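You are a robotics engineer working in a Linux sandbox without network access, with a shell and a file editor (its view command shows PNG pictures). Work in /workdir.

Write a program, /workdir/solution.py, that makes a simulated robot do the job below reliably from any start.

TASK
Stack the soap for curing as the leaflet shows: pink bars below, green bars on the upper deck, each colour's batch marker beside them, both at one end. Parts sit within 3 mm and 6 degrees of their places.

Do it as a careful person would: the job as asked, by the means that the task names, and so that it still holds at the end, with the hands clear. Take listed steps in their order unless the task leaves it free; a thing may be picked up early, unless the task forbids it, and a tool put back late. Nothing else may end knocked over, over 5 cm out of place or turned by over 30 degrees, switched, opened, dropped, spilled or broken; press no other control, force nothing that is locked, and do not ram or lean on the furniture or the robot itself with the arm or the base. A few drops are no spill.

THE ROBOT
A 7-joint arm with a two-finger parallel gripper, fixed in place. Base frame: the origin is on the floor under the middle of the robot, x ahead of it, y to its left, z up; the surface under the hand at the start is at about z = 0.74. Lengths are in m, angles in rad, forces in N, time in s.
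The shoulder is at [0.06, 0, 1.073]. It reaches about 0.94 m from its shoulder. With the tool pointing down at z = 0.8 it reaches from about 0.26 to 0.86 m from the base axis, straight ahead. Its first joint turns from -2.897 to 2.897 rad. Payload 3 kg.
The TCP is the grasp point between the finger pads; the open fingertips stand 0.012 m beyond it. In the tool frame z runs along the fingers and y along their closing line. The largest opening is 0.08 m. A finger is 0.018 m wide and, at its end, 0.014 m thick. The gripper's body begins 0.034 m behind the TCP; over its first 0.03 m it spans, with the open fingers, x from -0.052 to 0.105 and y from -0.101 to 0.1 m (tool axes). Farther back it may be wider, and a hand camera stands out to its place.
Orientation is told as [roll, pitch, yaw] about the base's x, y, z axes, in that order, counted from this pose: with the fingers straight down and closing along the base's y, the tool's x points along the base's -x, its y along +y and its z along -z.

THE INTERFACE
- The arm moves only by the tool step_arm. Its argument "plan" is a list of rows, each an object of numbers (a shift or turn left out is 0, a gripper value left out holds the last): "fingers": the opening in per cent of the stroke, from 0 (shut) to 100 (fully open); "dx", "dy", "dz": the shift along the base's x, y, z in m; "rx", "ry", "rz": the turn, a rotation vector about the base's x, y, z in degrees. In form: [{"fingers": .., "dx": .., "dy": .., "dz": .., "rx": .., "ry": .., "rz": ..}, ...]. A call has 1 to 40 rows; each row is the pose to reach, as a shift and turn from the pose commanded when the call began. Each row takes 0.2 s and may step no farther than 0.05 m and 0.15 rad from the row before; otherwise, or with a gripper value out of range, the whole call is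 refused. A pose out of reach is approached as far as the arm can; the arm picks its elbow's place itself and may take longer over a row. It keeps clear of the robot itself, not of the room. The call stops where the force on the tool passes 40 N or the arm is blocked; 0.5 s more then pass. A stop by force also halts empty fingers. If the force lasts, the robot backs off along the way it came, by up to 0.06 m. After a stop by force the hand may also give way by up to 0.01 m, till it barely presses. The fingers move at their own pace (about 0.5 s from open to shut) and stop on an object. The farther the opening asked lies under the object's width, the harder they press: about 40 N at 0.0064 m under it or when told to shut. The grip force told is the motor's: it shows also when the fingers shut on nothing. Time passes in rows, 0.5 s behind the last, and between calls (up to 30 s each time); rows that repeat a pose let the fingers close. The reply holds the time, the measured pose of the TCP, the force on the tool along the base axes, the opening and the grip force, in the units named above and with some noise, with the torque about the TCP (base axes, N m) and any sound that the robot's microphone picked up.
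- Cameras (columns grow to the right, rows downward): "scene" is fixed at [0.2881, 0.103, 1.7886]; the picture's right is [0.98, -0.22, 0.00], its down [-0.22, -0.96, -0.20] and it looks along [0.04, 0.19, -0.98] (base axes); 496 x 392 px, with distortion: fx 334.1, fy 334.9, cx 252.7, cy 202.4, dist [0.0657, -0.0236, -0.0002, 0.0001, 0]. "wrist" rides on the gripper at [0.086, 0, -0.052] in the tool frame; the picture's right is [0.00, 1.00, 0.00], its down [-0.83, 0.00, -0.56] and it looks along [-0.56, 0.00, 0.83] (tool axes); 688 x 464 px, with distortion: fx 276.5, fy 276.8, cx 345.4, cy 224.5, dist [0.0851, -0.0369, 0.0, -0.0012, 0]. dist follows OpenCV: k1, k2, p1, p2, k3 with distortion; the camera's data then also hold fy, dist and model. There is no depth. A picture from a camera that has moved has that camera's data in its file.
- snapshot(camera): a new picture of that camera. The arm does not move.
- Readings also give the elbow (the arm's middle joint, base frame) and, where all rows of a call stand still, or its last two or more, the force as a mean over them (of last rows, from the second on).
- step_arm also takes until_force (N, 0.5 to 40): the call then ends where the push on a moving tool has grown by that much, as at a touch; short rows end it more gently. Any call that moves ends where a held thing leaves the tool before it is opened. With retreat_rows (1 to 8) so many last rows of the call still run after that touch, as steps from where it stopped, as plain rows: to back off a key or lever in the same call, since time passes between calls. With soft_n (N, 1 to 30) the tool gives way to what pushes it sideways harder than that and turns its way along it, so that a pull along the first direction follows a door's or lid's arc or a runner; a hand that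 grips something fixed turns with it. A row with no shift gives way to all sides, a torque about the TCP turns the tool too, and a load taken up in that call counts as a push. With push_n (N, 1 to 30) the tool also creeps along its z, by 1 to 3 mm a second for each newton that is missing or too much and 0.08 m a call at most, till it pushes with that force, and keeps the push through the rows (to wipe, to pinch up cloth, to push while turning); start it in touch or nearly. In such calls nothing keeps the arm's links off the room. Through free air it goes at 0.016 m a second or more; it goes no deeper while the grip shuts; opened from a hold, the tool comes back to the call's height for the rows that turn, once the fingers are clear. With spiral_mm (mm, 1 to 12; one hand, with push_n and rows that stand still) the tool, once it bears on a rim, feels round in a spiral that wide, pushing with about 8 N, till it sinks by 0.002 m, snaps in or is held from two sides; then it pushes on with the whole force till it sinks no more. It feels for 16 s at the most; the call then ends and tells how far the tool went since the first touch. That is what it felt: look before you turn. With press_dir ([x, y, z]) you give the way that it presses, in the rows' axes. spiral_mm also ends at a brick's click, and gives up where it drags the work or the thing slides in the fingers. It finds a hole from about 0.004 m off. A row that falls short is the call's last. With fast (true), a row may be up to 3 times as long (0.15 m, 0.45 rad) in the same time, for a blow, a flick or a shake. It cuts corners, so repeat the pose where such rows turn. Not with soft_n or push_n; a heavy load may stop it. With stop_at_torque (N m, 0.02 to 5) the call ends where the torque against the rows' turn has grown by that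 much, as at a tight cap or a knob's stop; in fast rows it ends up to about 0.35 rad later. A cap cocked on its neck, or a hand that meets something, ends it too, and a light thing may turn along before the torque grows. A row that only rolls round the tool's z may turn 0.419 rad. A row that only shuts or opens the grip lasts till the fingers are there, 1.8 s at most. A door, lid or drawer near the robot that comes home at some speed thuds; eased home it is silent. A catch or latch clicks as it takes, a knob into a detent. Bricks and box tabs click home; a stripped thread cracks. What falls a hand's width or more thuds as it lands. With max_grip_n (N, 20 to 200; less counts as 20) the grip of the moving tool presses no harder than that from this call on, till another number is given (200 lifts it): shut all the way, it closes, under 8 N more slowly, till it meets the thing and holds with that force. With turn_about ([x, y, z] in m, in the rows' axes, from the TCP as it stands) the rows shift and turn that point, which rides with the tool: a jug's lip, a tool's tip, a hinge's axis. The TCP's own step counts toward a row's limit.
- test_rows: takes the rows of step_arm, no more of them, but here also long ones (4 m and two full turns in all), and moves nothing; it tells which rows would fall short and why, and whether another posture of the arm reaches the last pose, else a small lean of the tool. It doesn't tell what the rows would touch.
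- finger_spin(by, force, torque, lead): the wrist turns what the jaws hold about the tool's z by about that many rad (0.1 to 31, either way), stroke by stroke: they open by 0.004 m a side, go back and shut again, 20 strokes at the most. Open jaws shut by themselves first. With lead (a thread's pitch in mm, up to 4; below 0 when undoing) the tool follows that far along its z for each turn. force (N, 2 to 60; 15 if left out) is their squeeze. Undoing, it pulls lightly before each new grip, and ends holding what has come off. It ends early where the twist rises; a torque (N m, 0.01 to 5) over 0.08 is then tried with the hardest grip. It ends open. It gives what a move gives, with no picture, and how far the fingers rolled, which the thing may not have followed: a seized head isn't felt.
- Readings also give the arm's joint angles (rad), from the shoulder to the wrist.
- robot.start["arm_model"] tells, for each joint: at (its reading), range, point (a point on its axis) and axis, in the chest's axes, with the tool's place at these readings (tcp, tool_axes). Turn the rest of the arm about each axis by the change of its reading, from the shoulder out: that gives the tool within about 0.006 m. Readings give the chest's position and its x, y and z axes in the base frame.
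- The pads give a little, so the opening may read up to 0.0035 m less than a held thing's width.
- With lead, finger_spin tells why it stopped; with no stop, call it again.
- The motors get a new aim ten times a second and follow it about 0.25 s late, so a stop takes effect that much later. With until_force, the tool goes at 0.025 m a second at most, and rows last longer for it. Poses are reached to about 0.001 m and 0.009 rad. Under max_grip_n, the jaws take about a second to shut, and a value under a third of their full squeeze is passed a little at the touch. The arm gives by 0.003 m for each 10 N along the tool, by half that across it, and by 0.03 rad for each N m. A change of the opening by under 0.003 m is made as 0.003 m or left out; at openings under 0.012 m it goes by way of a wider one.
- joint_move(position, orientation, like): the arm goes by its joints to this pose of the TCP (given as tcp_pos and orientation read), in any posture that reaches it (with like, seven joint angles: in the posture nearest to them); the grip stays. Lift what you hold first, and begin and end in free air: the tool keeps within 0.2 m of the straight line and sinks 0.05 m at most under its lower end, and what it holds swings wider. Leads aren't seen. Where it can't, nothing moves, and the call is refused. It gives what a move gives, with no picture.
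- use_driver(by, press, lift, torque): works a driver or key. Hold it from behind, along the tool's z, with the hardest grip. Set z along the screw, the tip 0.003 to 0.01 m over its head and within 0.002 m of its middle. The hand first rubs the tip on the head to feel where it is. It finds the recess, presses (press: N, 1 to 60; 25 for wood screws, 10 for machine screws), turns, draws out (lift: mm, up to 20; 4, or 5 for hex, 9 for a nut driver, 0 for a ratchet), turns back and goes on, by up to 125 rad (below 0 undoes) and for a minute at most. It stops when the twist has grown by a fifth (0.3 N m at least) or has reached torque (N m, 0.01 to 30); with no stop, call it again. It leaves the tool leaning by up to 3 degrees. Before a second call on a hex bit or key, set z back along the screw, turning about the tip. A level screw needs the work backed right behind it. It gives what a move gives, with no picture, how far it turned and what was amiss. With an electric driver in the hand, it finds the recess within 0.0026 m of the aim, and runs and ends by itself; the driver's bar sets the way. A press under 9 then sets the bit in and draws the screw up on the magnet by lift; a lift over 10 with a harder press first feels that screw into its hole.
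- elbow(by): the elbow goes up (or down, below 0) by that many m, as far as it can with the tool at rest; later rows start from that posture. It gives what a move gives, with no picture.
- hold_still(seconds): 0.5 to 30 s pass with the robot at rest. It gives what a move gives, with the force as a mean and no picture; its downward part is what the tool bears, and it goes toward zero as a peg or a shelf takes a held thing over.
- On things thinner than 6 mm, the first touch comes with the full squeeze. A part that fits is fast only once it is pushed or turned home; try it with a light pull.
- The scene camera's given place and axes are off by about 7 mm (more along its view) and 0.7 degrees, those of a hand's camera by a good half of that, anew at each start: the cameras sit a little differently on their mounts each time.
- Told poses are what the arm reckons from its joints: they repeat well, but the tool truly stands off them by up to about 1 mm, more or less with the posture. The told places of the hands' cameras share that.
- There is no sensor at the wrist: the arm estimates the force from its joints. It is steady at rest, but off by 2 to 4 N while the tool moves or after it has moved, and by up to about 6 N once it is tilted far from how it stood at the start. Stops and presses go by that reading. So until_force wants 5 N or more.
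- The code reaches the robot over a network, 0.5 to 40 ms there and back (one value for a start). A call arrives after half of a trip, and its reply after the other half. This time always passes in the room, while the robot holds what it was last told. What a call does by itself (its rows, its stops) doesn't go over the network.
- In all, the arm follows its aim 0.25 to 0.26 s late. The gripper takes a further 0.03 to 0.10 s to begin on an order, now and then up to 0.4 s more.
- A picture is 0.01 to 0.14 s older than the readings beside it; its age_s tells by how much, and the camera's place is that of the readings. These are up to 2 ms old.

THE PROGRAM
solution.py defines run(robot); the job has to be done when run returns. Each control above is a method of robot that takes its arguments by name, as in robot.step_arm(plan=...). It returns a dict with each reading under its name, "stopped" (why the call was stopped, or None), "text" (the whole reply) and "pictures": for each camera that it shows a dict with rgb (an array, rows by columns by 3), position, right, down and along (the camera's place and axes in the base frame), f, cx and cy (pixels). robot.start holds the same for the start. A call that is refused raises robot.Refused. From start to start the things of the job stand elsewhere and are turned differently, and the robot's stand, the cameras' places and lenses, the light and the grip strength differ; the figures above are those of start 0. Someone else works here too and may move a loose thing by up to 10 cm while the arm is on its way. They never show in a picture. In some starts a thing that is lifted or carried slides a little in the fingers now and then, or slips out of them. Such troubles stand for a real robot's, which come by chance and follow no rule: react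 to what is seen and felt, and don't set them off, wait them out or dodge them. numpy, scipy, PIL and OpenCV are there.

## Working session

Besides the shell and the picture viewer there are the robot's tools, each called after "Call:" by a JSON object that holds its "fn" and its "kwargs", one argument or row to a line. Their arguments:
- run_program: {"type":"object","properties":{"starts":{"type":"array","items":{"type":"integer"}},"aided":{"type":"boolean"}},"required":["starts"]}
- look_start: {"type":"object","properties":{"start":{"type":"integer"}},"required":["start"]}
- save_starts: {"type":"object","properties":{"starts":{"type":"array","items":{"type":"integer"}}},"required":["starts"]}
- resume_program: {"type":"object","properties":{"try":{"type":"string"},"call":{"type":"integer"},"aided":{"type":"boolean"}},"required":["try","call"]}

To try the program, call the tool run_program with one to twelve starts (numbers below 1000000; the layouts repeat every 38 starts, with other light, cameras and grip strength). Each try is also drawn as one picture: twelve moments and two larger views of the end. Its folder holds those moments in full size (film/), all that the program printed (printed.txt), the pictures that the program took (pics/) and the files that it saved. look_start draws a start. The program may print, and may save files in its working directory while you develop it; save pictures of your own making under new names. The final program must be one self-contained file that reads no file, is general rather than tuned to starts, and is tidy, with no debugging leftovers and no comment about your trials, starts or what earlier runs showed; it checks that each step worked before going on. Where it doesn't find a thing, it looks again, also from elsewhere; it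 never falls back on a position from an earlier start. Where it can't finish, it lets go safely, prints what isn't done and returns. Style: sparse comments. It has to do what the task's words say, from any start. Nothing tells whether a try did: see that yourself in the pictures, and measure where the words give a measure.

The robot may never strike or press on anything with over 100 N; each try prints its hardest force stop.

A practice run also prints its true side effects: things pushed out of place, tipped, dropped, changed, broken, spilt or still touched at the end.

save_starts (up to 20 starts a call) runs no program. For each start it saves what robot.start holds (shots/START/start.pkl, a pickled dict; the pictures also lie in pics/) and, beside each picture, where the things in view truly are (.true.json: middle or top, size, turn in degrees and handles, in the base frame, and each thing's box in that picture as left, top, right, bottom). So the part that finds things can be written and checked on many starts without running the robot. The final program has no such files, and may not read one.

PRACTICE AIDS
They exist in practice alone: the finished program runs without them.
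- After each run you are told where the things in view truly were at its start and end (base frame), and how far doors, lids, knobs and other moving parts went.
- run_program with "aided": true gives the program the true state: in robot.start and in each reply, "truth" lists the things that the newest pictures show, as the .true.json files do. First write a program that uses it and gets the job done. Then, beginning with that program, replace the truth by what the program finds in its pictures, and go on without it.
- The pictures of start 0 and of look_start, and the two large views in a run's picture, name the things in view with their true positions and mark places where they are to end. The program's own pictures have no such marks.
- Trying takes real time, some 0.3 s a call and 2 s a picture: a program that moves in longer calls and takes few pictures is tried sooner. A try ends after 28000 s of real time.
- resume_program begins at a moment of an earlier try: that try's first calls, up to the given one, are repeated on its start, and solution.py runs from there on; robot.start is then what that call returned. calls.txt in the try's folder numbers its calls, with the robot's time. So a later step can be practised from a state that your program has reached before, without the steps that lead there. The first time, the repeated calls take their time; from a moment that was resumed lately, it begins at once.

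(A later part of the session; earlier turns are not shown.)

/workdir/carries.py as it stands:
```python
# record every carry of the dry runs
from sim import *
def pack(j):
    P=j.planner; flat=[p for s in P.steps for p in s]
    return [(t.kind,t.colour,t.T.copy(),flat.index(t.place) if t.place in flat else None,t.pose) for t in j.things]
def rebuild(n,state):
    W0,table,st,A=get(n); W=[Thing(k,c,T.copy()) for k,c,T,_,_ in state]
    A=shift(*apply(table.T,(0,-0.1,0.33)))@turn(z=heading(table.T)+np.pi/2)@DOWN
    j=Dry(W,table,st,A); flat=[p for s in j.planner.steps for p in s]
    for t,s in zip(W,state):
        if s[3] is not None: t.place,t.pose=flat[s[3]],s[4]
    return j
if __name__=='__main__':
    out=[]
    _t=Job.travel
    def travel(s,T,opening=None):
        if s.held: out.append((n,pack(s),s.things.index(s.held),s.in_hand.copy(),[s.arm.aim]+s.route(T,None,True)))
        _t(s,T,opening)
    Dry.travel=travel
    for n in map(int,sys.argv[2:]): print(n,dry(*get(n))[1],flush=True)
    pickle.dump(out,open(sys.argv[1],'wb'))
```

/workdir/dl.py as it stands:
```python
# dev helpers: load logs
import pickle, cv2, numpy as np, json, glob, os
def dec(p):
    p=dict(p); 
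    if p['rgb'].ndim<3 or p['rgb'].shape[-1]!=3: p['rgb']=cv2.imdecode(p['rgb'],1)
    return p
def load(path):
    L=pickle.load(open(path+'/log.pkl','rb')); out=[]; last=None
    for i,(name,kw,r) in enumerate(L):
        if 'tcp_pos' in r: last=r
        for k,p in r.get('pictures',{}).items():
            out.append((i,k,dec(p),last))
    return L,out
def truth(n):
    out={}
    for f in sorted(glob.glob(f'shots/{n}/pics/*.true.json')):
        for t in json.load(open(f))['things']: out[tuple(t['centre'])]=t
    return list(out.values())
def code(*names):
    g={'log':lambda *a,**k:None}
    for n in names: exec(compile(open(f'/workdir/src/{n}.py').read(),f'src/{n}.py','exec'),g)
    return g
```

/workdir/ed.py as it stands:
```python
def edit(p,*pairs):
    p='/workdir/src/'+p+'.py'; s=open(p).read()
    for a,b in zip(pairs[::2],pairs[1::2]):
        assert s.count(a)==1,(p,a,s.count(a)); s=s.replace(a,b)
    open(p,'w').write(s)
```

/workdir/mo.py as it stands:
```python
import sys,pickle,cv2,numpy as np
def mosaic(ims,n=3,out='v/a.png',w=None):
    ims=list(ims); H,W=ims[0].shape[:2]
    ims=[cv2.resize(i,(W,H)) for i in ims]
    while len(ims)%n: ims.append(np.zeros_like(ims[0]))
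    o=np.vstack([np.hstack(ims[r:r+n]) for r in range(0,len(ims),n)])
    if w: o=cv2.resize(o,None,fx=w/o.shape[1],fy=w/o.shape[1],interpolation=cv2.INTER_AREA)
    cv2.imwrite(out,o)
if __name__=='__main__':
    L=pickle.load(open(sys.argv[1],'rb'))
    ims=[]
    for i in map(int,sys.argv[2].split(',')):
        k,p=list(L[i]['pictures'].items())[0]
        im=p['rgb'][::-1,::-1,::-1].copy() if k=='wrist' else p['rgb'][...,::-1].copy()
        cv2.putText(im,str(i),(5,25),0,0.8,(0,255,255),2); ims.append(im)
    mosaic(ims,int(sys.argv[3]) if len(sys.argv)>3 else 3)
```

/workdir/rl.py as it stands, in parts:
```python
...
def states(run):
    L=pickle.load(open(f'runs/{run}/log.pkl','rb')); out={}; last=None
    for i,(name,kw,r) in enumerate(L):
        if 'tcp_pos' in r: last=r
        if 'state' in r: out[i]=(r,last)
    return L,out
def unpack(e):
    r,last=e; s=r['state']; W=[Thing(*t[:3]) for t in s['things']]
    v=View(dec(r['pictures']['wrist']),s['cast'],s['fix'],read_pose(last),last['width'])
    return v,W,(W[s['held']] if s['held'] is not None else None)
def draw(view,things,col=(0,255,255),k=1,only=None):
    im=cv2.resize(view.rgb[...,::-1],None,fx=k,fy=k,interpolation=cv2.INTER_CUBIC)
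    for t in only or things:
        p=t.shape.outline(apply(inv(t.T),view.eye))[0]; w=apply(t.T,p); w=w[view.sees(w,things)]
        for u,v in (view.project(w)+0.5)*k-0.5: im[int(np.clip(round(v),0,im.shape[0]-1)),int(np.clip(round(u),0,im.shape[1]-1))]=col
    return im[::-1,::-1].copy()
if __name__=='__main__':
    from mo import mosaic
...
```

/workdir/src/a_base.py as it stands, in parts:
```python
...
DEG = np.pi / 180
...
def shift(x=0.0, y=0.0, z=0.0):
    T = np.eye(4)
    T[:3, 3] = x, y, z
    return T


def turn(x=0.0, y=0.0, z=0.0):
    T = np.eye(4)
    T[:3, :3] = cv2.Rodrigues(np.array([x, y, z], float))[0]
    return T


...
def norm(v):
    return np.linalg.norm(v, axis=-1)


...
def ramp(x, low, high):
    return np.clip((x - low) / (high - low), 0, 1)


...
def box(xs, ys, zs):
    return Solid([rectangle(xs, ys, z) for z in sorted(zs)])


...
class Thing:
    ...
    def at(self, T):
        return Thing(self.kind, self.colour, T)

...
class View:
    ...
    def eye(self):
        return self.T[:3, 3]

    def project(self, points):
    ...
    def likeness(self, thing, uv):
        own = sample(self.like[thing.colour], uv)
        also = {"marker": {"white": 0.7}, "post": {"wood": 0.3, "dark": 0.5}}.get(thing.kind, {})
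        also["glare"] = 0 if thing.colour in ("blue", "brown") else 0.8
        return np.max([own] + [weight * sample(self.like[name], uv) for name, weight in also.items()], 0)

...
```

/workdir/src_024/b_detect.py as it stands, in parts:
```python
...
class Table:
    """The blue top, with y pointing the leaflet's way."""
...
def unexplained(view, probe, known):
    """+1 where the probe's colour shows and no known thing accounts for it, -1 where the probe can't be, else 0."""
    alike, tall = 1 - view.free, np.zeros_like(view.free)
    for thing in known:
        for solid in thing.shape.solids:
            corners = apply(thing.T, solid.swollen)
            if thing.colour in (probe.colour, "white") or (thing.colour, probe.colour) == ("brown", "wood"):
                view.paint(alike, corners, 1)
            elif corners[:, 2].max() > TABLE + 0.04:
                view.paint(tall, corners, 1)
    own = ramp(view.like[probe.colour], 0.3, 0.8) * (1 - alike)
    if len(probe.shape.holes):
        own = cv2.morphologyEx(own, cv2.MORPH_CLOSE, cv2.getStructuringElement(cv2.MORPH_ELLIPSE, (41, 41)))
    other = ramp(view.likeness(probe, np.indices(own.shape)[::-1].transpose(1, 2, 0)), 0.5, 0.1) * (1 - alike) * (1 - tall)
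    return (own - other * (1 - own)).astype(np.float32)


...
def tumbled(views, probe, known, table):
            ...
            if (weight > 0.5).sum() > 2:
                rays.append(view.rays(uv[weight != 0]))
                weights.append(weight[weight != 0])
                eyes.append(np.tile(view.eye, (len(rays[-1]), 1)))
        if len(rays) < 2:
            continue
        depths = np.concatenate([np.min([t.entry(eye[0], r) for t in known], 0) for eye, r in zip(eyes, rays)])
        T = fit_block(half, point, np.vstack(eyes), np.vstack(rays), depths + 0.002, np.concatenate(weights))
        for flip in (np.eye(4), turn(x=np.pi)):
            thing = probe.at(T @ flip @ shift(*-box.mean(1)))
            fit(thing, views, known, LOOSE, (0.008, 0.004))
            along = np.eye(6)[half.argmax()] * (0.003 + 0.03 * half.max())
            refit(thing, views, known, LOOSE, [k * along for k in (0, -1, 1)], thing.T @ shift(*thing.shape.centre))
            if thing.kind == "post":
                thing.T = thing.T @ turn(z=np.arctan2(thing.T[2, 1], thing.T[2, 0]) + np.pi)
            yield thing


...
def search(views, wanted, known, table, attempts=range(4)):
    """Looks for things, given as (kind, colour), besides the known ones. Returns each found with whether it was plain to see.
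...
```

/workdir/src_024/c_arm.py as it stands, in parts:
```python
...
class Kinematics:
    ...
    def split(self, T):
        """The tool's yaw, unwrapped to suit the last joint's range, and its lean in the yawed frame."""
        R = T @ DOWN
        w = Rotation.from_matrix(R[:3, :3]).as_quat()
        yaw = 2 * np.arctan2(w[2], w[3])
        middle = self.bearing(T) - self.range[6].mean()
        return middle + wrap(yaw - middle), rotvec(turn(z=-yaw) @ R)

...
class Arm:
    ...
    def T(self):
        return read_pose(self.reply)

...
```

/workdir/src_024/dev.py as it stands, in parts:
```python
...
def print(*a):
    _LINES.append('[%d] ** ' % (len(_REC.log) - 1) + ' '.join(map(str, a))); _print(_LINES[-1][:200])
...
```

```bash
cd /workdir; export OMP_NUM_THREADS=1 OPENBLAS_NUM_THREADS=1; grep -v 'stock\|offer' runs/030_start160/log.txt | sed -n '/^\[5[0-9]\]/,$p' | grep -v 'down\|travel\|locate' | cut -c1-170 | head -40; echo; grep -v 'stock' runs/030_start271/log.txt | sed -n '/^\[20[0-9]\]/,$p' | cut -c1-170 | awk '!s[$0]++' | head -50; python - <<'EOF'
from rl import *
for r in ('030_start160','030_start271'): print(list(states(r)[1])[-32:])
EOF
```

```text
[55] grip pink bar width=25.80 off=(-0.0 -0.1 0.8) r=(0.3 -0.2 -0.0) lean=0.00 at=(0.0 12.0 45.5)
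[58] ** STOP stopped in row 5: the held thing left the tool; the commanded pose is now the measured one
[58] ** Setback: the pink bar slipped out.
[90] ridges pink bar a=0.00 b=-1.16
[90] examined pink bar n=4 at=(541.1 272.7 775.2) z=(0.5 0.0 0.8)
[90] MOVE pink bar cost=0.76 to=('bar', 'pink')
[94] grip pink bar width=25.80 off=(-0.2 0.1 -0.1) r=(0.1 -0.1 0.1) lean=0.00 at=(0.0 24.0 45.5)
[98] load pink bar first=0.99 sup=0.99 gain=0.00 d=(-0.0 0.0 -0.0) r=(0.0 -0.0 0.0) n=128
[103] put pink bar sup=0.77 d=(0.8 -1.1 0.0) r=(0.0 0.0 -0.2)
[103] MOVE pink bar cost=1.46 to=('bar', 'pink')
[107] grip pink bar width=25.80 off=(-0.4 -0.3 0.5) r=(-0.0 -0.1 0.3) lean=0.00 at=(0.0 0.0 45.5)
[110] load pink bar first=0.82 sup=0.89 gain=36.46 d=(-0.0 0.0 -0.0) r=(0.0 -0.0 0.0) n=128
[115] put pink bar sup=0.84 d=(1.2 -0.5 0.0) r=(0.0 0.0 -0.4)
[115] MOVE pink bar cost=4.71 to=('bar', 'pink')
[119] grip pink bar width=25.80 off=(-0.7 -0.1 0.2) r=(0.3 -0.0 0.1) lean=0.00 at=(0.0 0.0 58.5)
[122] load pink bar first=0.95 sup=0.98 gain=11.70 d=(-0.0 0.0 0.0) r=(-0.0 -0.0 0.0) n=128
[127] put pink bar sup=0.70 d=(1.1 -0.5 0.0) r=(0.0 0.0 -0.3)
[127] MOVE pink bar cost=4.58 to=('bar', 'pink')
[131] grip pink bar width=25.80 off=(-0.3 0.5 0.2) r=(-0.1 0.1 0.1) lean=0.00 at=(0.0 0.0 58.5)
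[135] load pink bar first=0.95 sup=0.95 gain=0.00 d=(-0.0 0.0 0.0) r=(0.0 -0.0 0.0) n=128
[140] put pink bar sup=0.90 d=(0.7 -0.6 0.0) r=(0.0 0.0 -0.5)
[140] ** Not finished: there is no room or reach for moving the pink bar.

[200] load deck first=0.42 sup=0.52 gain=306.80 d=(0.0 0.0 -0.0) r=(-0.0 0.0 0.0) n=128
[202] down deck off=(-0.3 0.0 -17.7) r=(0.2 0.0 0.0) touched=True short=0.20 f=(-0.4 -0.1 2.1)
[205] put deck sup=0.65 d=(-0.1 0.1 0.0) r=(0.0 0.0 0.0)
[205] MOVE green marker cost=0.20 to=('marker', 'green')
[205] travel None rows=13 top=926.40
[207] locate green marker kept=0.77 best=0.82 moved=0.3mm/0.7°
[209] grip green marker width=43.50 off=(-0.3 0.1 -0.3) r=(0.1 0.0 -0.0) lean=0.00 at=(0.0 0.0 34.0)
[210] travel green marker rows=22 top=946.70
[211] ** STOP stopped in row 4: the held thing left the tool; the commanded pose is now the measured one
[211] ** Setback: the green marker slipped out.
[236] offer green marker at=(504.9 221.8 765.5) z=(0.0 0.0 1.0) score=0.57 sup=0.23 fill=0.69 seen=4.69
[236] offer green marker at=(736.2 287.8 765.5) z=(0.0 0.0 1.0) score=0.54 sup=0.28 fill=0.73 seen=3.30
[236] offer green marker at=(183.9 546.7 765.5) z=(0.0 0.0 1.0) score=0.54 sup=0.19 fill=0.75 seen=5.45
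[236] offer green marker at=(748.9 298.3 748.3) z=(-1.0 0.0 -0.1) score=0.47 sup=0.14 fill=0.74 seen=3.89
[236] offer green marker at=(746.9 285.5 754.1) z=(0.1 -0.3 0.9) score=0 sup=0.36 fill=0.75 seen=3.47
[236] offer green marker at=(742.6 293.7 769.8) z=(0.1 0.4 -0.9) score=0 sup=0.38 fill=0.80 seen=3.34
[236] offer green marker at=(745.2 295.1 757.3) z=(0.2 0.4 0.9) score=0 sup=0.40 fill=0.82 seen=3.45
[236] offer green marker at=(746.9 296.4 755.1) z=(-0.2 -0.4 0.9) score=0 sup=0.29 fill=0.68 seen=0.24
[236] offer green marker at=(745.8 286.2 755.9) z=(0.0 -0.3 1.0) score=0 sup=0.30 fill=0.76 seen=3.43
[259] offer green marker at=(107.9 659.4 765.5) z=(0.0 0.0 1.0) score=0.76 sup=0.33 fill=0.94 seen=5.54
[259] offer green marker at=(94.1 642.7 765.5) z=(0.0 0.0 1.0) score=0.67 sup=0.24 fill=0.78 seen=5.92
[259] offer green marker at=(736.0 285.3 765.5) z=(0.0 0.0 1.0) score=0.56 sup=0.16 fill=0.72 seen=4.00
[259] offer green marker at=(738.3 303.4 748.3) z=(-1.0 0.0 -0.1) score=0.44 sup=0.15 fill=0.63 seen=3.90
[259] offer green marker at=(743.0 294.0 757.0) z=(-0.0 -0.3 1.0) score=0 sup=0.40 fill=0.79 seen=4.00
[259] offer green marker at=(742.6 292.9 758.8) z=(0.1 0.4 0.9) score=0 sup=0.39 fill=0.79 seen=4.00
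[280] offer green marker at=(373.9 145.6 765.5) z=(0.0 0.0 1.0) score=0.66 sup=0.22 fill=0.74 seen=4.83
[280] offer green marker at=(504.1 222.6 765.5) z=(0.0 0.0 1.0) score=0.66 sup=0.25 fill=0.75 seen=5.47
[280] offer green marker at=(444.2 61.7 765.5) z=(0.0 0.0 1.0) score=0.61 sup=0.18 fill=0.48 seen=2.45
[280] offer green marker at=(742.8 289.7 748.3) z=(-1.0 0.0 -0.1) score=0.45 sup=0.20 fill=0.68 seen=3.69
[280] offer green marker at=(748.6 285.6 752.4) z=(0.0 -0.5 0.9) score=0 sup=0.35 fill=0.74 seen=3.85
[280] offer green marker at=(739.1 294.1 772.6) z=(0.1 0.6 -0.8) score=0 sup=0.31 fill=0.74 seen=3.77
[280] offer green marker at=(750.5 287.4 750.7) z=(-0.0 -0.4 0.9) score=0 sup=0.34 fill=0.76 seen=3.82
[280] offer green marker at=(744.3 293.4 770.0) z=(0.1 0.4 -0.9) score=0 sup=0.35 fill=0.80 seen=3.75
[280] offer green marker at=(745.8 295.3 753.7) z=(0.1 0.3 0.9) score=0 sup=0.38 fill=0.79 seen=3.61
[280] offer green marker at=(745.7 298.0 770.9) z=(-0.1 0.5 -0.9) score=0 sup=0.25 fill=0.79 seen=3.47
[280] offer green marker at=(750.0 288.1 756.0) z=(-0.1 -0.4 0.9) score=0 sup=0.30 fill=0.78 seen=3.81
[280] ** Not finished: can't find the green marker.
[20, 22, 29, 34, 37, 44, 49, 53, 62, 64, 67, 69, 72, 75, 77, 79, 82, 86, 88, 90, 92, 98, 103, 105, 110, 115, 117, 122, 127, 129, 135, 140]
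[205, 207, 214, 217, 220, 223, 226, 228, 230, 232, 234, 236, 238, 240, 243, 246, 249, 251, 253, 255, 257, 259, 261, 263, 265, 267, 270, 272, 274, 276, 278, 280]
```

```bash
cd /workdir; export OMP_NUM_THREADS=1 OPENBLAS_NUM_THREADS=1; cat > t72.py <<'EOF'
from rl import *
from mo import mosaic
def crops(run,ks,P,size=0.09,only=False,out=400,extra=()):
    L,S=states(run); ims=[]
    for i in ks:
        v,W,h=unpack(S[i]); uv=v.project(np.array([P]))[0]; r=int(size*v.f[0]/norm(np.array(P)-v.eye))
        if not (0<uv[0]<688 and 0<uv[1]<464): continue
        k=max(1,int(round(out/(2*r)))); im=draw(v,W+list(extra),k=k) if not only else cv2.resize(v.rgb[::-1,::-1,::-1],None,fx=k,fy=k,interpolation=cv2.INTER_CUBIC)
        c=(np.array([688,464])-1-uv+0.5)*k; im=cv2.getRectSubPix(im,(2*r*k,2*r*k),tuple(map(float,c))); im=cv2.resize(im,(out,out)); cv2.putText(im,str(i),(5,25),0,0.8,(0,255,255),2); ims.append(im)
    return ims
if __name__=='__main__':
    a=crops('030_start160',[82,86,88,90],(0.541,0.273,0.775),0.13)
    b=crops('030_start271',[207,226,228,230,251,253,274],(0.745,0.293,0.76),0.06,True)
    mosaic((a+b)[:10],5)
EOF
python t72.py
```

```text
(no output)
```

View /workdir/v/a.png

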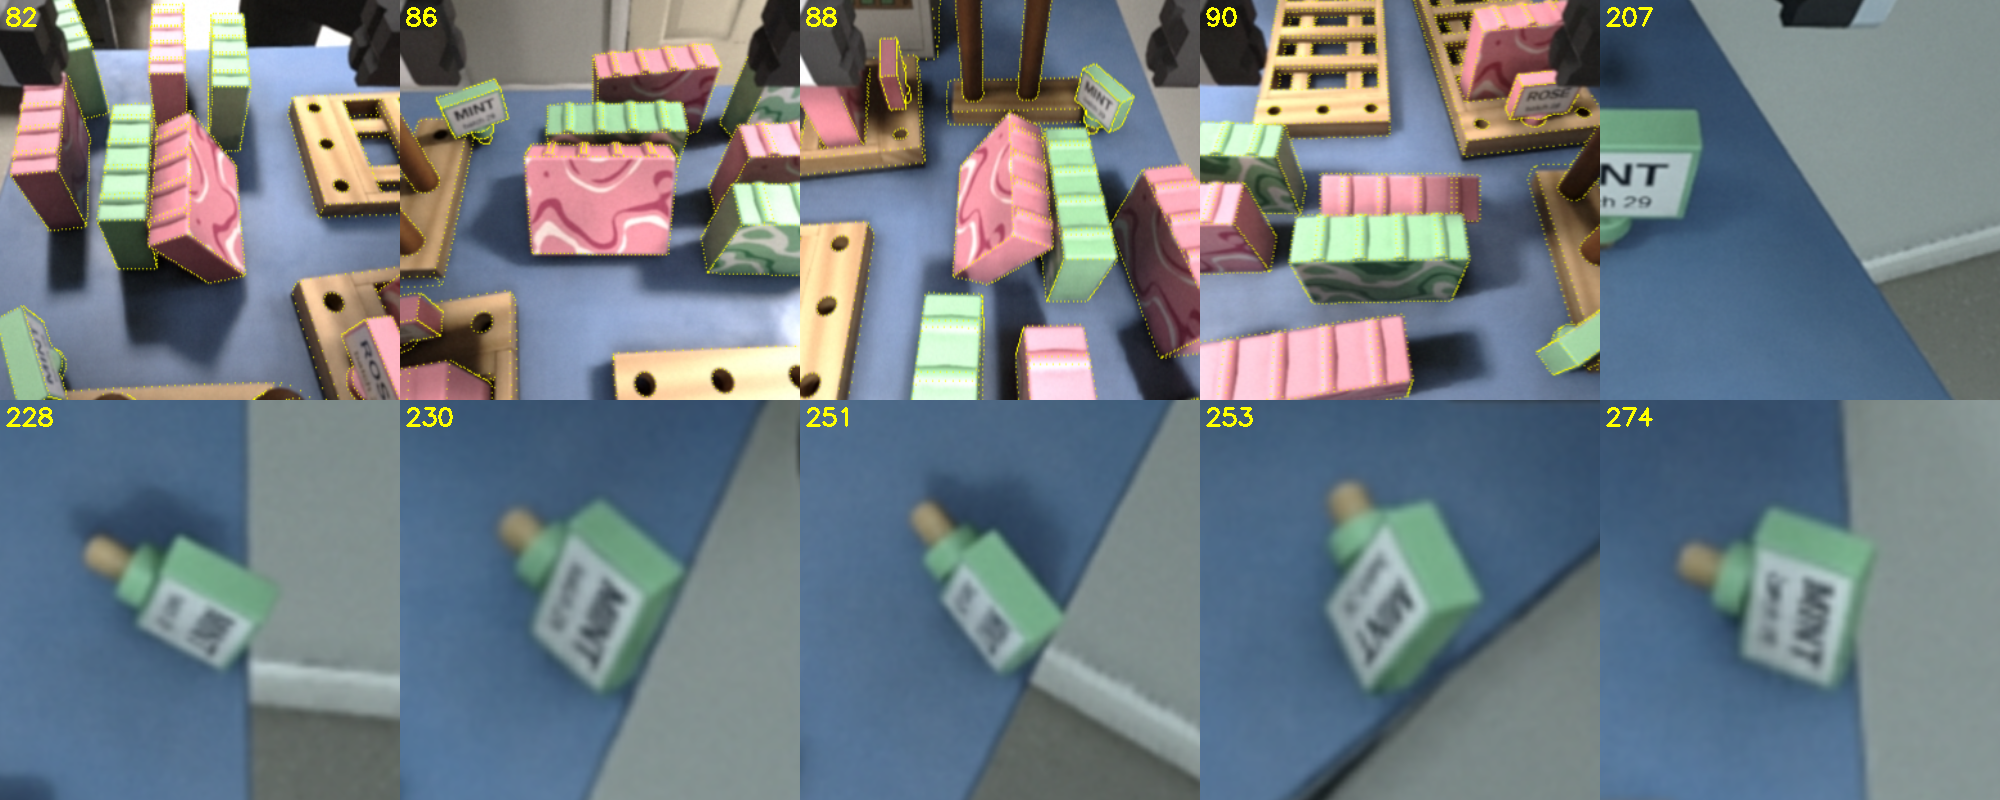

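```bash
cd /workdir; cat drop.py rec.py sim.py; python -c "import mujoco" 2>&1 | tail -1; python -c "import pybullet" 2>&1 | tail -1; which gcc g++ cc; python -c "import numba" 2>&1 | tail -1
```

```text
# drop a carried thing in a small physics model made of my own shapes
from sim import *
import mujoco
C=pickle.load(open('c0.pkl','rb'))+pickle.load(open('c1.pkl','rb'))
def quat(T): x,y,z,w=Rotation.from_matrix(T[:3,:3]).as_quat(); return f'{w} {x} {y} {z}'
def vec(v): return ' '.join(map(str,v))
def geoms(kind):
    B=lambda b:f'<geom type="box" pos="{vec(b.mean(1))}" size="{vec((b[:,1]-b[:,0])/2)}"/>'
    Cy=lambda r,a,b:f'<geom type="cylinder" pos="0 0 {(a+b)/2}" size="{r} {(b-a)/2}" condim="6"/>'
    if kind=='bar': return B(np.array([both(.013),both(.044),(0,.066)]))
    if kind=='post': return Cy(.009,.013,.108)+Cy(.0045,0,.121)
    if kind=='marker': return B(SHAPES[kind].boxes[0])+Cy(.009,.013,.021)+Cy(.0045,0,.013)
    if kind=='leaflet': return '<geom type="mesh" mesh="leaf"/>'
    return ''.join(B(b) for b in SHAPES[kind].boxes)
def drop(seed,kind):
    rng=np.random.default_rng(seed); CC=[c for c in C if c[1][c[2]][0]==kind]
    w=np.array([len(c[4]) for c in CC],float); n,state,h,H,rows=CC[rng.choice(len(CC),p=w/w.sum())]
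    table=get(n)[1]; k=rng.integers(0,len(rows)-3); T=rows[k]@H; v=(rows[k+1][:3,3]-rows[k][:3,3])/0.2
    state=[list(s) for s in state]; state[h][2:4]=T,None
    free=[i for i,s in enumerate(state) if s[0]=='bar' or i==h]
    xml=f'<mujoco><option timestep="0.001" cone="elliptic" impratio="3"/><default><geom friction="0.7 0.005 0.0003" solref="0.005 0.8" density="900"/></default><asset><mesh name="leaf" vertex="{vec(SHAPES["leaflet"].solids[0].corners.ravel())}"/></asset><worldbody><geom type="plane" size="3 3 1"/>'
    xml+=f'<body pos="{vec(table.T[:3,3])}" quat="{quat(table.T)}"><geom type="box" pos="0 0 -0.02" size="{vec(table.half)} 0.02"/></body>'
    for i,s in enumerate(state): xml+=f'<body pos="{vec(s[2][:3,3])}" quat="{quat(s[2])}">'+'<freejoint/>'*(i in free)+geoms(s[0])+'</body>'
    m=mujoco.MjModel.from_xml_string(xml+'</worldbody></mujoco>'); d=mujoco.MjData(m); a=6*free.index(h)
    om=rng.normal(0,0.5,3)+rows[k][:3,1]*rng.normal(0,1.5)+rotvec(rows[k+1]@inv(rows[k]))/0.2
    d.qvel[a:a+3]=v-np.cross(om,T[:3,:3]@SHAPES[kind].centre); d.qvel[a+3:a+6]=om@T[:3,:3]
    mujoco.mj_step(m,d,2500)
    for q,i in zip(d.qpos.reshape(-1,7),free):
        P=shift(*q[:3]); P[:3,:3]=Rotation.from_quat(q[[4,5,6,3]]).as_matrix(); dd,aa=apart(P,state[i][2])
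        if i==h or dd>0.004 or aa>0.1:
            if state[i][0]=='post': P=P@turn(z=np.arctan2(P[2,1],P[2,0])+np.pi)
            state[i][2:4]=P,None
    return n,state,h
if __name__=='__main__':
    out={}
    for kind,N in (('bar',120),('post',60),('marker',60),('deck',24)):
        for s in range(N): out[kind,s]=drop(s,kind)
        R=[out[kind,s] for s in range(N)]; T=np.array([st[h][2] for n,st,h in R]); low=np.array([apply(t,SHAPES[kind].cloud)[:,2].min() for t in T])
        ax=abs(T[:,2,:3]); print(kind,'floor',(low<0.5).sum(),'upright',(T[:,2,2]>.99).sum(),'upside',(T[:,2,2]<-.99).sum(),'flat',(ax[:,0]>.99).sum(),'on end',(ax[:,1]>.99).sum(),'tilted',(ax.max(1)<.99).sum(),'raised',(low>TABLE+.004).sum(),flush=True)
    pickle.dump(out,open('drops.pkl','wb'))
# can the planner recover from the sampled drops?
from carries import *
import multiprocessing as mp
D=pickle.load(open('drops.pkl','rb'))
class Enough(Exception): pass
def trial(key,full=False):
    n,state,h=D[key]
    if min(s[2][2,3] for s in state)<0.5: return key,None,'floor'
    j=rebuild(n,state); th=j.things[h]; th.strayed=True; t0=time.time(); G['print']=lambda *a:j.out.append('!'+a[0][:30]); nm=j.next_move
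    def nxt():
        if j.moves>14: raise Failure("LOOP")
        if not full and not j.held and all(t.T[2,2]>0.99 for t in j.things) and (th.done or j.moves>11): raise Enough
        return nm()
    j.next_move=nxt; T=th.T; tb=inv(j.planner.table.T)
    desc=f'L{n} {th.colour[0]} at {np.round(1000*apply(tb,th.centre)).astype(int)} z={np.round(T[2,:3],1)}'
    try: j.work(); ok=True
    except Enough: ok=True
    except (Failure,Setback) as e: j.out.append('FAIL '+str(e)[:60].replace('there is no room or reach for moving the ','')); ok=False
    return key,ok,f'{desc} {j.moves}mv {time.time()-t0:.0f}s '+' '.join(j.out[-9:])
if __name__=='__main__':
    keys=[]
    for a in sys.argv[1:]:
        k,r=a.split(':'); keys+=[(k,i) for p in r.split(',') for i in (range(*map(int,p.split('-'))) if '-' in p else [int(p)])]
    res=[]
    with mp.Pool(2) as P, open('rec.txt','w') as f:
        for key,ok,txt in P.imap_unordered(trial,keys):
            res.append((key,ok)); f.write(f'{key[0]} {key[1]} {ok} {txt}\n'); f.flush()
    print({k:Counter(ok for key,ok in res if key[0]==k) for k in dict(keys)})
# dry run: real planner, routes and arm code on a perfect arm, no pictures
import sys,time
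from dl import *
G=code('a_base','b_find','b_fit','b_detect','c_arm','d_plan','e_order','f_job'); globals().update(G)
WS=pickle.load(open('worlds.pkl','rb'))
def get(n):
    st,W,tb,A=WS[n]; table=Table.__new__(Table); table.T=tb.copy()
    return [Thing(k,c,T.copy()) for k,c,T in W],table,st,A
class Fake:
    class Refused(Exception): pass
    def __init__(s,st,A): s.start=st; s.T=A; s.width=0.08; s.rows=0
    def reply(s): return dict(tcp_pos=s.T[:3,3].tolist(),orientation=Rotation.from_matrix((s.T@inv(DOWN))[:3,:3]).as_euler('xyz').tolist(),width=s.width,stopped=None,text='',force=[0,0,0],**{'joint angles':[0]*7})
    def step_arm(s,plan,**k):
        P=T0=s.T
        for r in plan:
            T=shift(*(T0[:3,3]+[r['dx'],r['dy'],r['dz']]))@turn(*(np.array([r['rx'],r['ry'],r['rz']])*DEG))@shift(*-T0[:3,3])@T0
            d,a=apart(P,T); assert d<=0.05 and a<=0.15,(d,a); P=T; s.rows+=1
            if 'fingers' in r: s.width=r['fingers']*0.0008 or s.job.expect
        s.T=P; return s.reply()
class Dry(Job):
    def __init__(s,W,table,st,A):
        s.robot=Fake(st,A); s.robot.job=s; s.arm=Arm(s.robot); s.arm.reply=s.robot.reply(); s.arm.aim=A; s.kinematics=s.arm.kinematics
        s.mount=shift(0.086,0,-0.052); s.mount[:3,:3]=np.array([[0,1,0],[-.829,0,-.559],[-.559,0,.829]]).T
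        s.things=W; s.planner=Planner(W,table,s.kinematics); s.held=s.grasp=s.in_hand=None; s.arm.lift_elbow=lambda:None
        s.moves,s.alarms,s.redone,s.setbacks=0,Counter(),Counter(),Counter(); s.out=[]; s.t=time.time()
    def look(s):
        if s.held: s.held.T=s.arm.T@s.in_hand
    watch_load=look
    def first_survey(s): pass
    def tour(s,*a): return []
    def take_stock(s,views): return True
    def check(s,*a): pass
    def find_anew(s,t): t.place=None; t.awry=False
    def locate(s,*a): pass
    def inspect(s,thing):
        if not thing.done: thing.place=None
    def lower(s,move,offset):
        s.arm.move(move.goal@inv(s.in_hand)); return 0
    def push(s,m):
        s.expect=0; dt=time.time()-s.t; s.t=time.time(); s.out.append(f'PUSH{1000*norm(m.way):.0f}({dt:.0f}s)'); s.travel(backed(m.thing.T@m.tool,0.06),0); s.arm.move(m.goal@m.tool); m.thing.T=m.goal; s.moves+=1; s.rise(0.06)
    def pick(s,m):
        s.expect=m.grasp.width; t=m.thing; ln=lambda T:round(np.degrees(np.arccos(min(1,-T[2,2])))); l=(ln(t.T@m.grasp.before),ln(m.goal@m.grasp.after)); dt=time.time()-s.t; s.t=time.time()
        s.out.append((t.colour[0] if t.kind in('bar','marker') else '')+t.kind[0].upper()+(f'{m.cost:.0f}' if m.cost>3.5 else '')+(f'/{l[0]},{l[1]}' if sum(l)>22 else '')+('' if m.place.wants else '>'+getattr(m.place.support,'kind','table'))+(f'({dt:.0f}s)' if dt>8 else ''))
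        Job.pick(s,m)
_low=Space.low_route; LOW=[]
def low(s,A,B,o,load):
    t=time.time(); r=_low(s,A,B,o,load); LOW.append((r,time.time()-t,s,A,B,load)); return r
Space.low_route=low
def dry(W,table,st,A,quiet=False):
    LOW.clear(); j=Dry(W,table,st,A); G['print']=lambda *a:j.out.append('!'+a[0][:22]); t0=time.time()
    try: j.work(); ok=True
    except (Failure,Setback) as e: j.out.append('FAIL '+str(e)); ok=False
    out=[o for o in j.out if o not in('pB','gB','P','D','pM','gM')]
    return ok,f'{j.moves} moves {time.time()-t0:.0f}s {j.robot.rows} rows low {sum(bool(l[0]) for l in LOW)}/{len(LOW)} {np.mean([l[1] for l in LOW]):.1f}s n={np.mean([len(l[0]) for l in LOW if l[0]]):.0f} '+' '.join(out),j
if __name__=='__main__':
    for n in map(int,sys.argv[1:]): print(n,dry(*get(n))[1],flush=True)
ModuleNotFoundError: No module named 'pybullet'
ModuleNotFoundError: No module named 'numba'which: no gcc in (/usr/local/sbin:/usr/local/bin:/usr/sbin:/usr/bin:/sbin:/bin)
which: no g++ in (/usr/local/sbin:/usr/local/bin:/usr/sbin:/usr/bin:/sbin:/bin)
which: no cc in (/usr/local/sbin:/usr/local/bin:/usr/sbin:/usr/bin:/sbin:/bin)
```

```bash
cd /workdir; export OMP_NUM_THREADS=1 OPENBLAS_NUM_THREADS=1; cat > /tmp/e.py <<'EOF'
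from ed import edit
edit('b_detect', '''    if len(probe.shape.holes):
        own = cv2.morphologyEx(own, cv2.MORPH_CLOSE, cv2.getStructuringElement(cv2.MORPH_ELLIPSE, (41, 41)))
    other = ramp(view.likeness(probe, np.indices(own.shape)[::-1].transpose(1, 2, 0)), 0.5, 0.1) * (1 - alike) * (1 - tall)
    return''', '''    like = view.likeness(probe, np.indices(own.shape)[::-1].transpose(1, 2, 0))
    # Gaps, labels and glare within a patch of the colour belong to it.
    closed = cv2.morphologyEx(own, cv2.MORPH_CLOSE, cv2.getStructuringElement(cv2.MORPH_ELLIPSE, (41, 41)))
    own = closed if len(probe.shape.holes) else np.maximum(own, closed * (like > 0.5) * (1 - alike))
    other = ramp(like, 0.5, 0.1) * (1 - alike) * (1 - tall)
    return''',
'''        for flip in (np.eye(4), turn(x=np.pi)):
            thing = probe.at(T @ flip @ shift(*-box.mean(1)))''', '''        for flip in range(0, 360, 90 if probe.kind == "marker" else 180):
            thing = probe.at(T @ turn(x=flip * DEG) @ shift(*-box.mean(1)))''')
EOF
PYTHONPATH=. python /tmp/e.py; cat > t73.py <<'EOF'
# replay a search for lost things: python t73.py RUN first-last [attempts]
from rl import *
from mo import mosaic
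run=sys.argv[1]; L,S=states(run); a,b=map(int,sys.argv[2].split('-')); ks=[k for k in S if a<=k<=b]
views=[unpack(S[i])[0] for i in ks]; _,W,h=unpack(S[ks[-1]]); table=Table.__new__(Table); table.T=S[ks[-1]][0]['state']['table']
PARTS = ([("bar", "pink"), ("bar", "green")] * 6 + [("marker", "pink"), ("marker", "green")]+ [("post", "brown")] * 4 + [("holder", "wood")] * 2+[("base","wood"),("deck","wood")])
if len(sys.argv)>4:
    P=np.array(eval(sys.argv[4])); t=min(W,key=lambda t:norm(t.centre-P)); W.remove(t); print('removed',t)
lost=list((Counter(PARTS)-Counter(t.sort for t in W)).elements()); print(lost,ks)
search.__globals__['log']=lambda tag,t,**k: print(tag,t,' '.join(f'{a}={np.round(v,2)}' for a,v in k.items()))
t0=time.time(); F=search(views,lost,[t for t in W if t is not h],table,eval(sys.argv[3]) if len(sys.argv)>3 else range(4)); print(time.time()-t0)
for t,p in F.items(): print('FOUND',t,p,np.round(t.centre*1000),np.round(t.T[2,:3],2))
EOF
python t73.py 030_start271 214-236 '(2,)'; python t73.py 030_start271 238-259 '(2,)'
```

```text
[('marker', 'green')] [214, 217, 220, 223, 226, 228, 230, 232, 234, 236]
offer green marker at=[505.19 222.   765.5 ] z=[0. 0. 1.] score=0.5600000023841858 sup=0.23 fill=0.6899999976158142 seen=4.58
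offer green marker at=[736.16 287.83 765.5 ] z=[0. 0. 1.] score=0.5400000214576721 sup=0.28 fill=0.7300000190734863 seen=3.3
offer green marker at=[184.08 546.9  765.5 ] z=[0. 0. 1.] score=0.5400000214576721 sup=0.19 fill=0.75 seen=5.43
offer green marker at=[748.94 298.25 748.28] z=[-1.    0.   -0.09] score=0.4699999988079071 sup=0.14 fill=0.7400000095367432 seen=3.89
offer green marker at=[740.68 291.01 760.57] z=[0.   0.29 0.96] score=0 sup=0.4 fill=0.7900000214576721 seen=3.36
offer green marker at=[739.79 299.84 762.83] z=[ 0.05  1.   -0.08] score=0 sup=0.68 fill=0.7400000095367432 seen=3.53
offer green marker at=[746.84 281.32 762.91] z=[ 0.05 -1.    0.04] score=0 sup=0.51 fill=0.75 seen=3.37
offer green marker at=[742.57 293.18 770.57] z=[ 0.1   0.43 -0.9 ] score=0 sup=0.4 fill=0.7900000214576721 seen=3.31
offer green marker at=[745.99 277.62 766.28] z=[ 0.04 -0.99 -0.16] score=0 sup=0.43 fill=0.7400000095367432 seen=3.21
offer green marker at=[746.98 285.34 754.11] z=[ 0.07 -0.33  0.94] score=0 sup=0.37 fill=0.75 seen=3.47
offer green marker at=[739.94 299.92 762.73] z=[0.06 1.   0.07] score=0 sup=0.72 fill=0.7400000095367432 seen=3.51
offer green marker at=[742.48 292.4  759.4 ] z=[0.07 0.4  0.91] score=0 sup=0.38 fill=0.800000011920929 seen=3.35
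offer green marker at=[738.14 298.16 766.8 ] z=[ 0.08  0.94 -0.33] score=0 sup=0.38 fill=0.7699999809265137 seen=3.54
offer green marker at=[746.23 285.07 761.75] z=[ 0.07 -0.97  0.24] score=0 sup=0.43 fill=0.7699999809265137 seen=3.45
offer green marker at=[741.48 291.43 759.54] z=[-0.01  0.22  0.98] score=0 sup=0.4 fill=0.800000011920929 seen=3.38
offer green marker at=[739.61 299.84 763.02] z=[ 0.05  1.   -0.08] score=0 sup=0.67 fill=0.7400000095367432 seen=3.52
offer green marker at=[746.81 281.37 762.91] z=[ 0.05 -1.    0.04] score=0 sup=0.53 fill=0.75 seen=3.37
8.742934226989746
FOUND green marker False [740. 300. 763.] [0.06 1.   0.07]
[('marker', 'green')] [238, 240, 243, 246, 249, 251, 253, 255, 257, 259]
offer green marker at=[111.84 664.53 765.5 ] z=[0. 0. 1.] score=0.7599999904632568 sup=0.33 fill=0.9399999976158142 seen=5.25
offer green marker at=[ 92.5  650.71 765.5 ] z=[0. 0. 1.] score=0.6700000166893005 sup=0.3 fill=0.9200000166893005 seen=5.73
offer green marker at=[735.98 285.34 765.5 ] z=[0. 0. 1.] score=0.5600000023841858 sup=0.16 fill=0.7200000286102295 seen=4.0
offer green marker at=[738.26 303.4  748.28] z=[-1.    0.   -0.09] score=0.4399999976158142 sup=0.15 fill=0.6299999952316284 seen=3.9
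offer green marker at=[747.56 280.3  762.36] z=[-0.05  1.   -0.02] score=0 sup=0.48 fill=0.7699999809265137 seen=4.0
offer green marker at=[739.84 300.25 762.46] z=[-0.04 -1.    0.  ] score=0 sup=0.8 fill=0.7699999809265137 seen=3.95
offer green marker at=[741.41 296.87 758.02] z=[-0.02 -0.06  1.  ] score=0 sup=0.43 fill=0.7799999713897705 seen=3.97
offer green marker at=[738.89 298.02 765.42] z=[-0.05 -0.97 -0.22] score=0 sup=0.44 fill=0.7699999809265137 seen=3.97
offer green marker at=[743.   293.92 756.57] z=[-0.04 -0.36  0.93] score=0 sup=0.37 fill=0.7799999713897705 seen=4.0
offer green marker at=[746.66 281.86 762.65] z=[-0.04  1.    0.06] score=0 sup=0.49 fill=0.7699999809265137 seen=4.0
offer green marker at=[742.39 284.64 762.19] z=[ 0.04 -0.75  0.65] score=0 sup=0.28 fill=0.7599999904632568 seen=3.99
offer green marker at=[741.28 294.86 755.66] z=[0.04 0.67 0.74] score=0 sup=0.3 fill=0.7599999904632568 seen=4.0
offer green marker at=[744.44 286.53 770.65] z=[ 0.01 -0.56 -0.83] score=0 sup=0.34 fill=0.7900000214576721 seen=3.99
offer green marker at=[739.9  300.44 762.32] z=[-0.05 -1.   -0.  ] score=0 sup=0.81 fill=0.7699999809265137 seen=3.95
offer green marker at=[743.07 294.08 756.88] z=[-0.05 -0.3   0.95] score=0 sup=0.4 fill=0.7900000214576721 seen=4.0
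offer green marker at=[746.99 282.01 762.09] z=[-0.04  1.    0.05] score=0 sup=0.49 fill=0.7699999809265137 seen=4.0
8.51506233215332
FOUND green marker False [740. 300. 762.] [-0.05 -1.   -0.  ]
```

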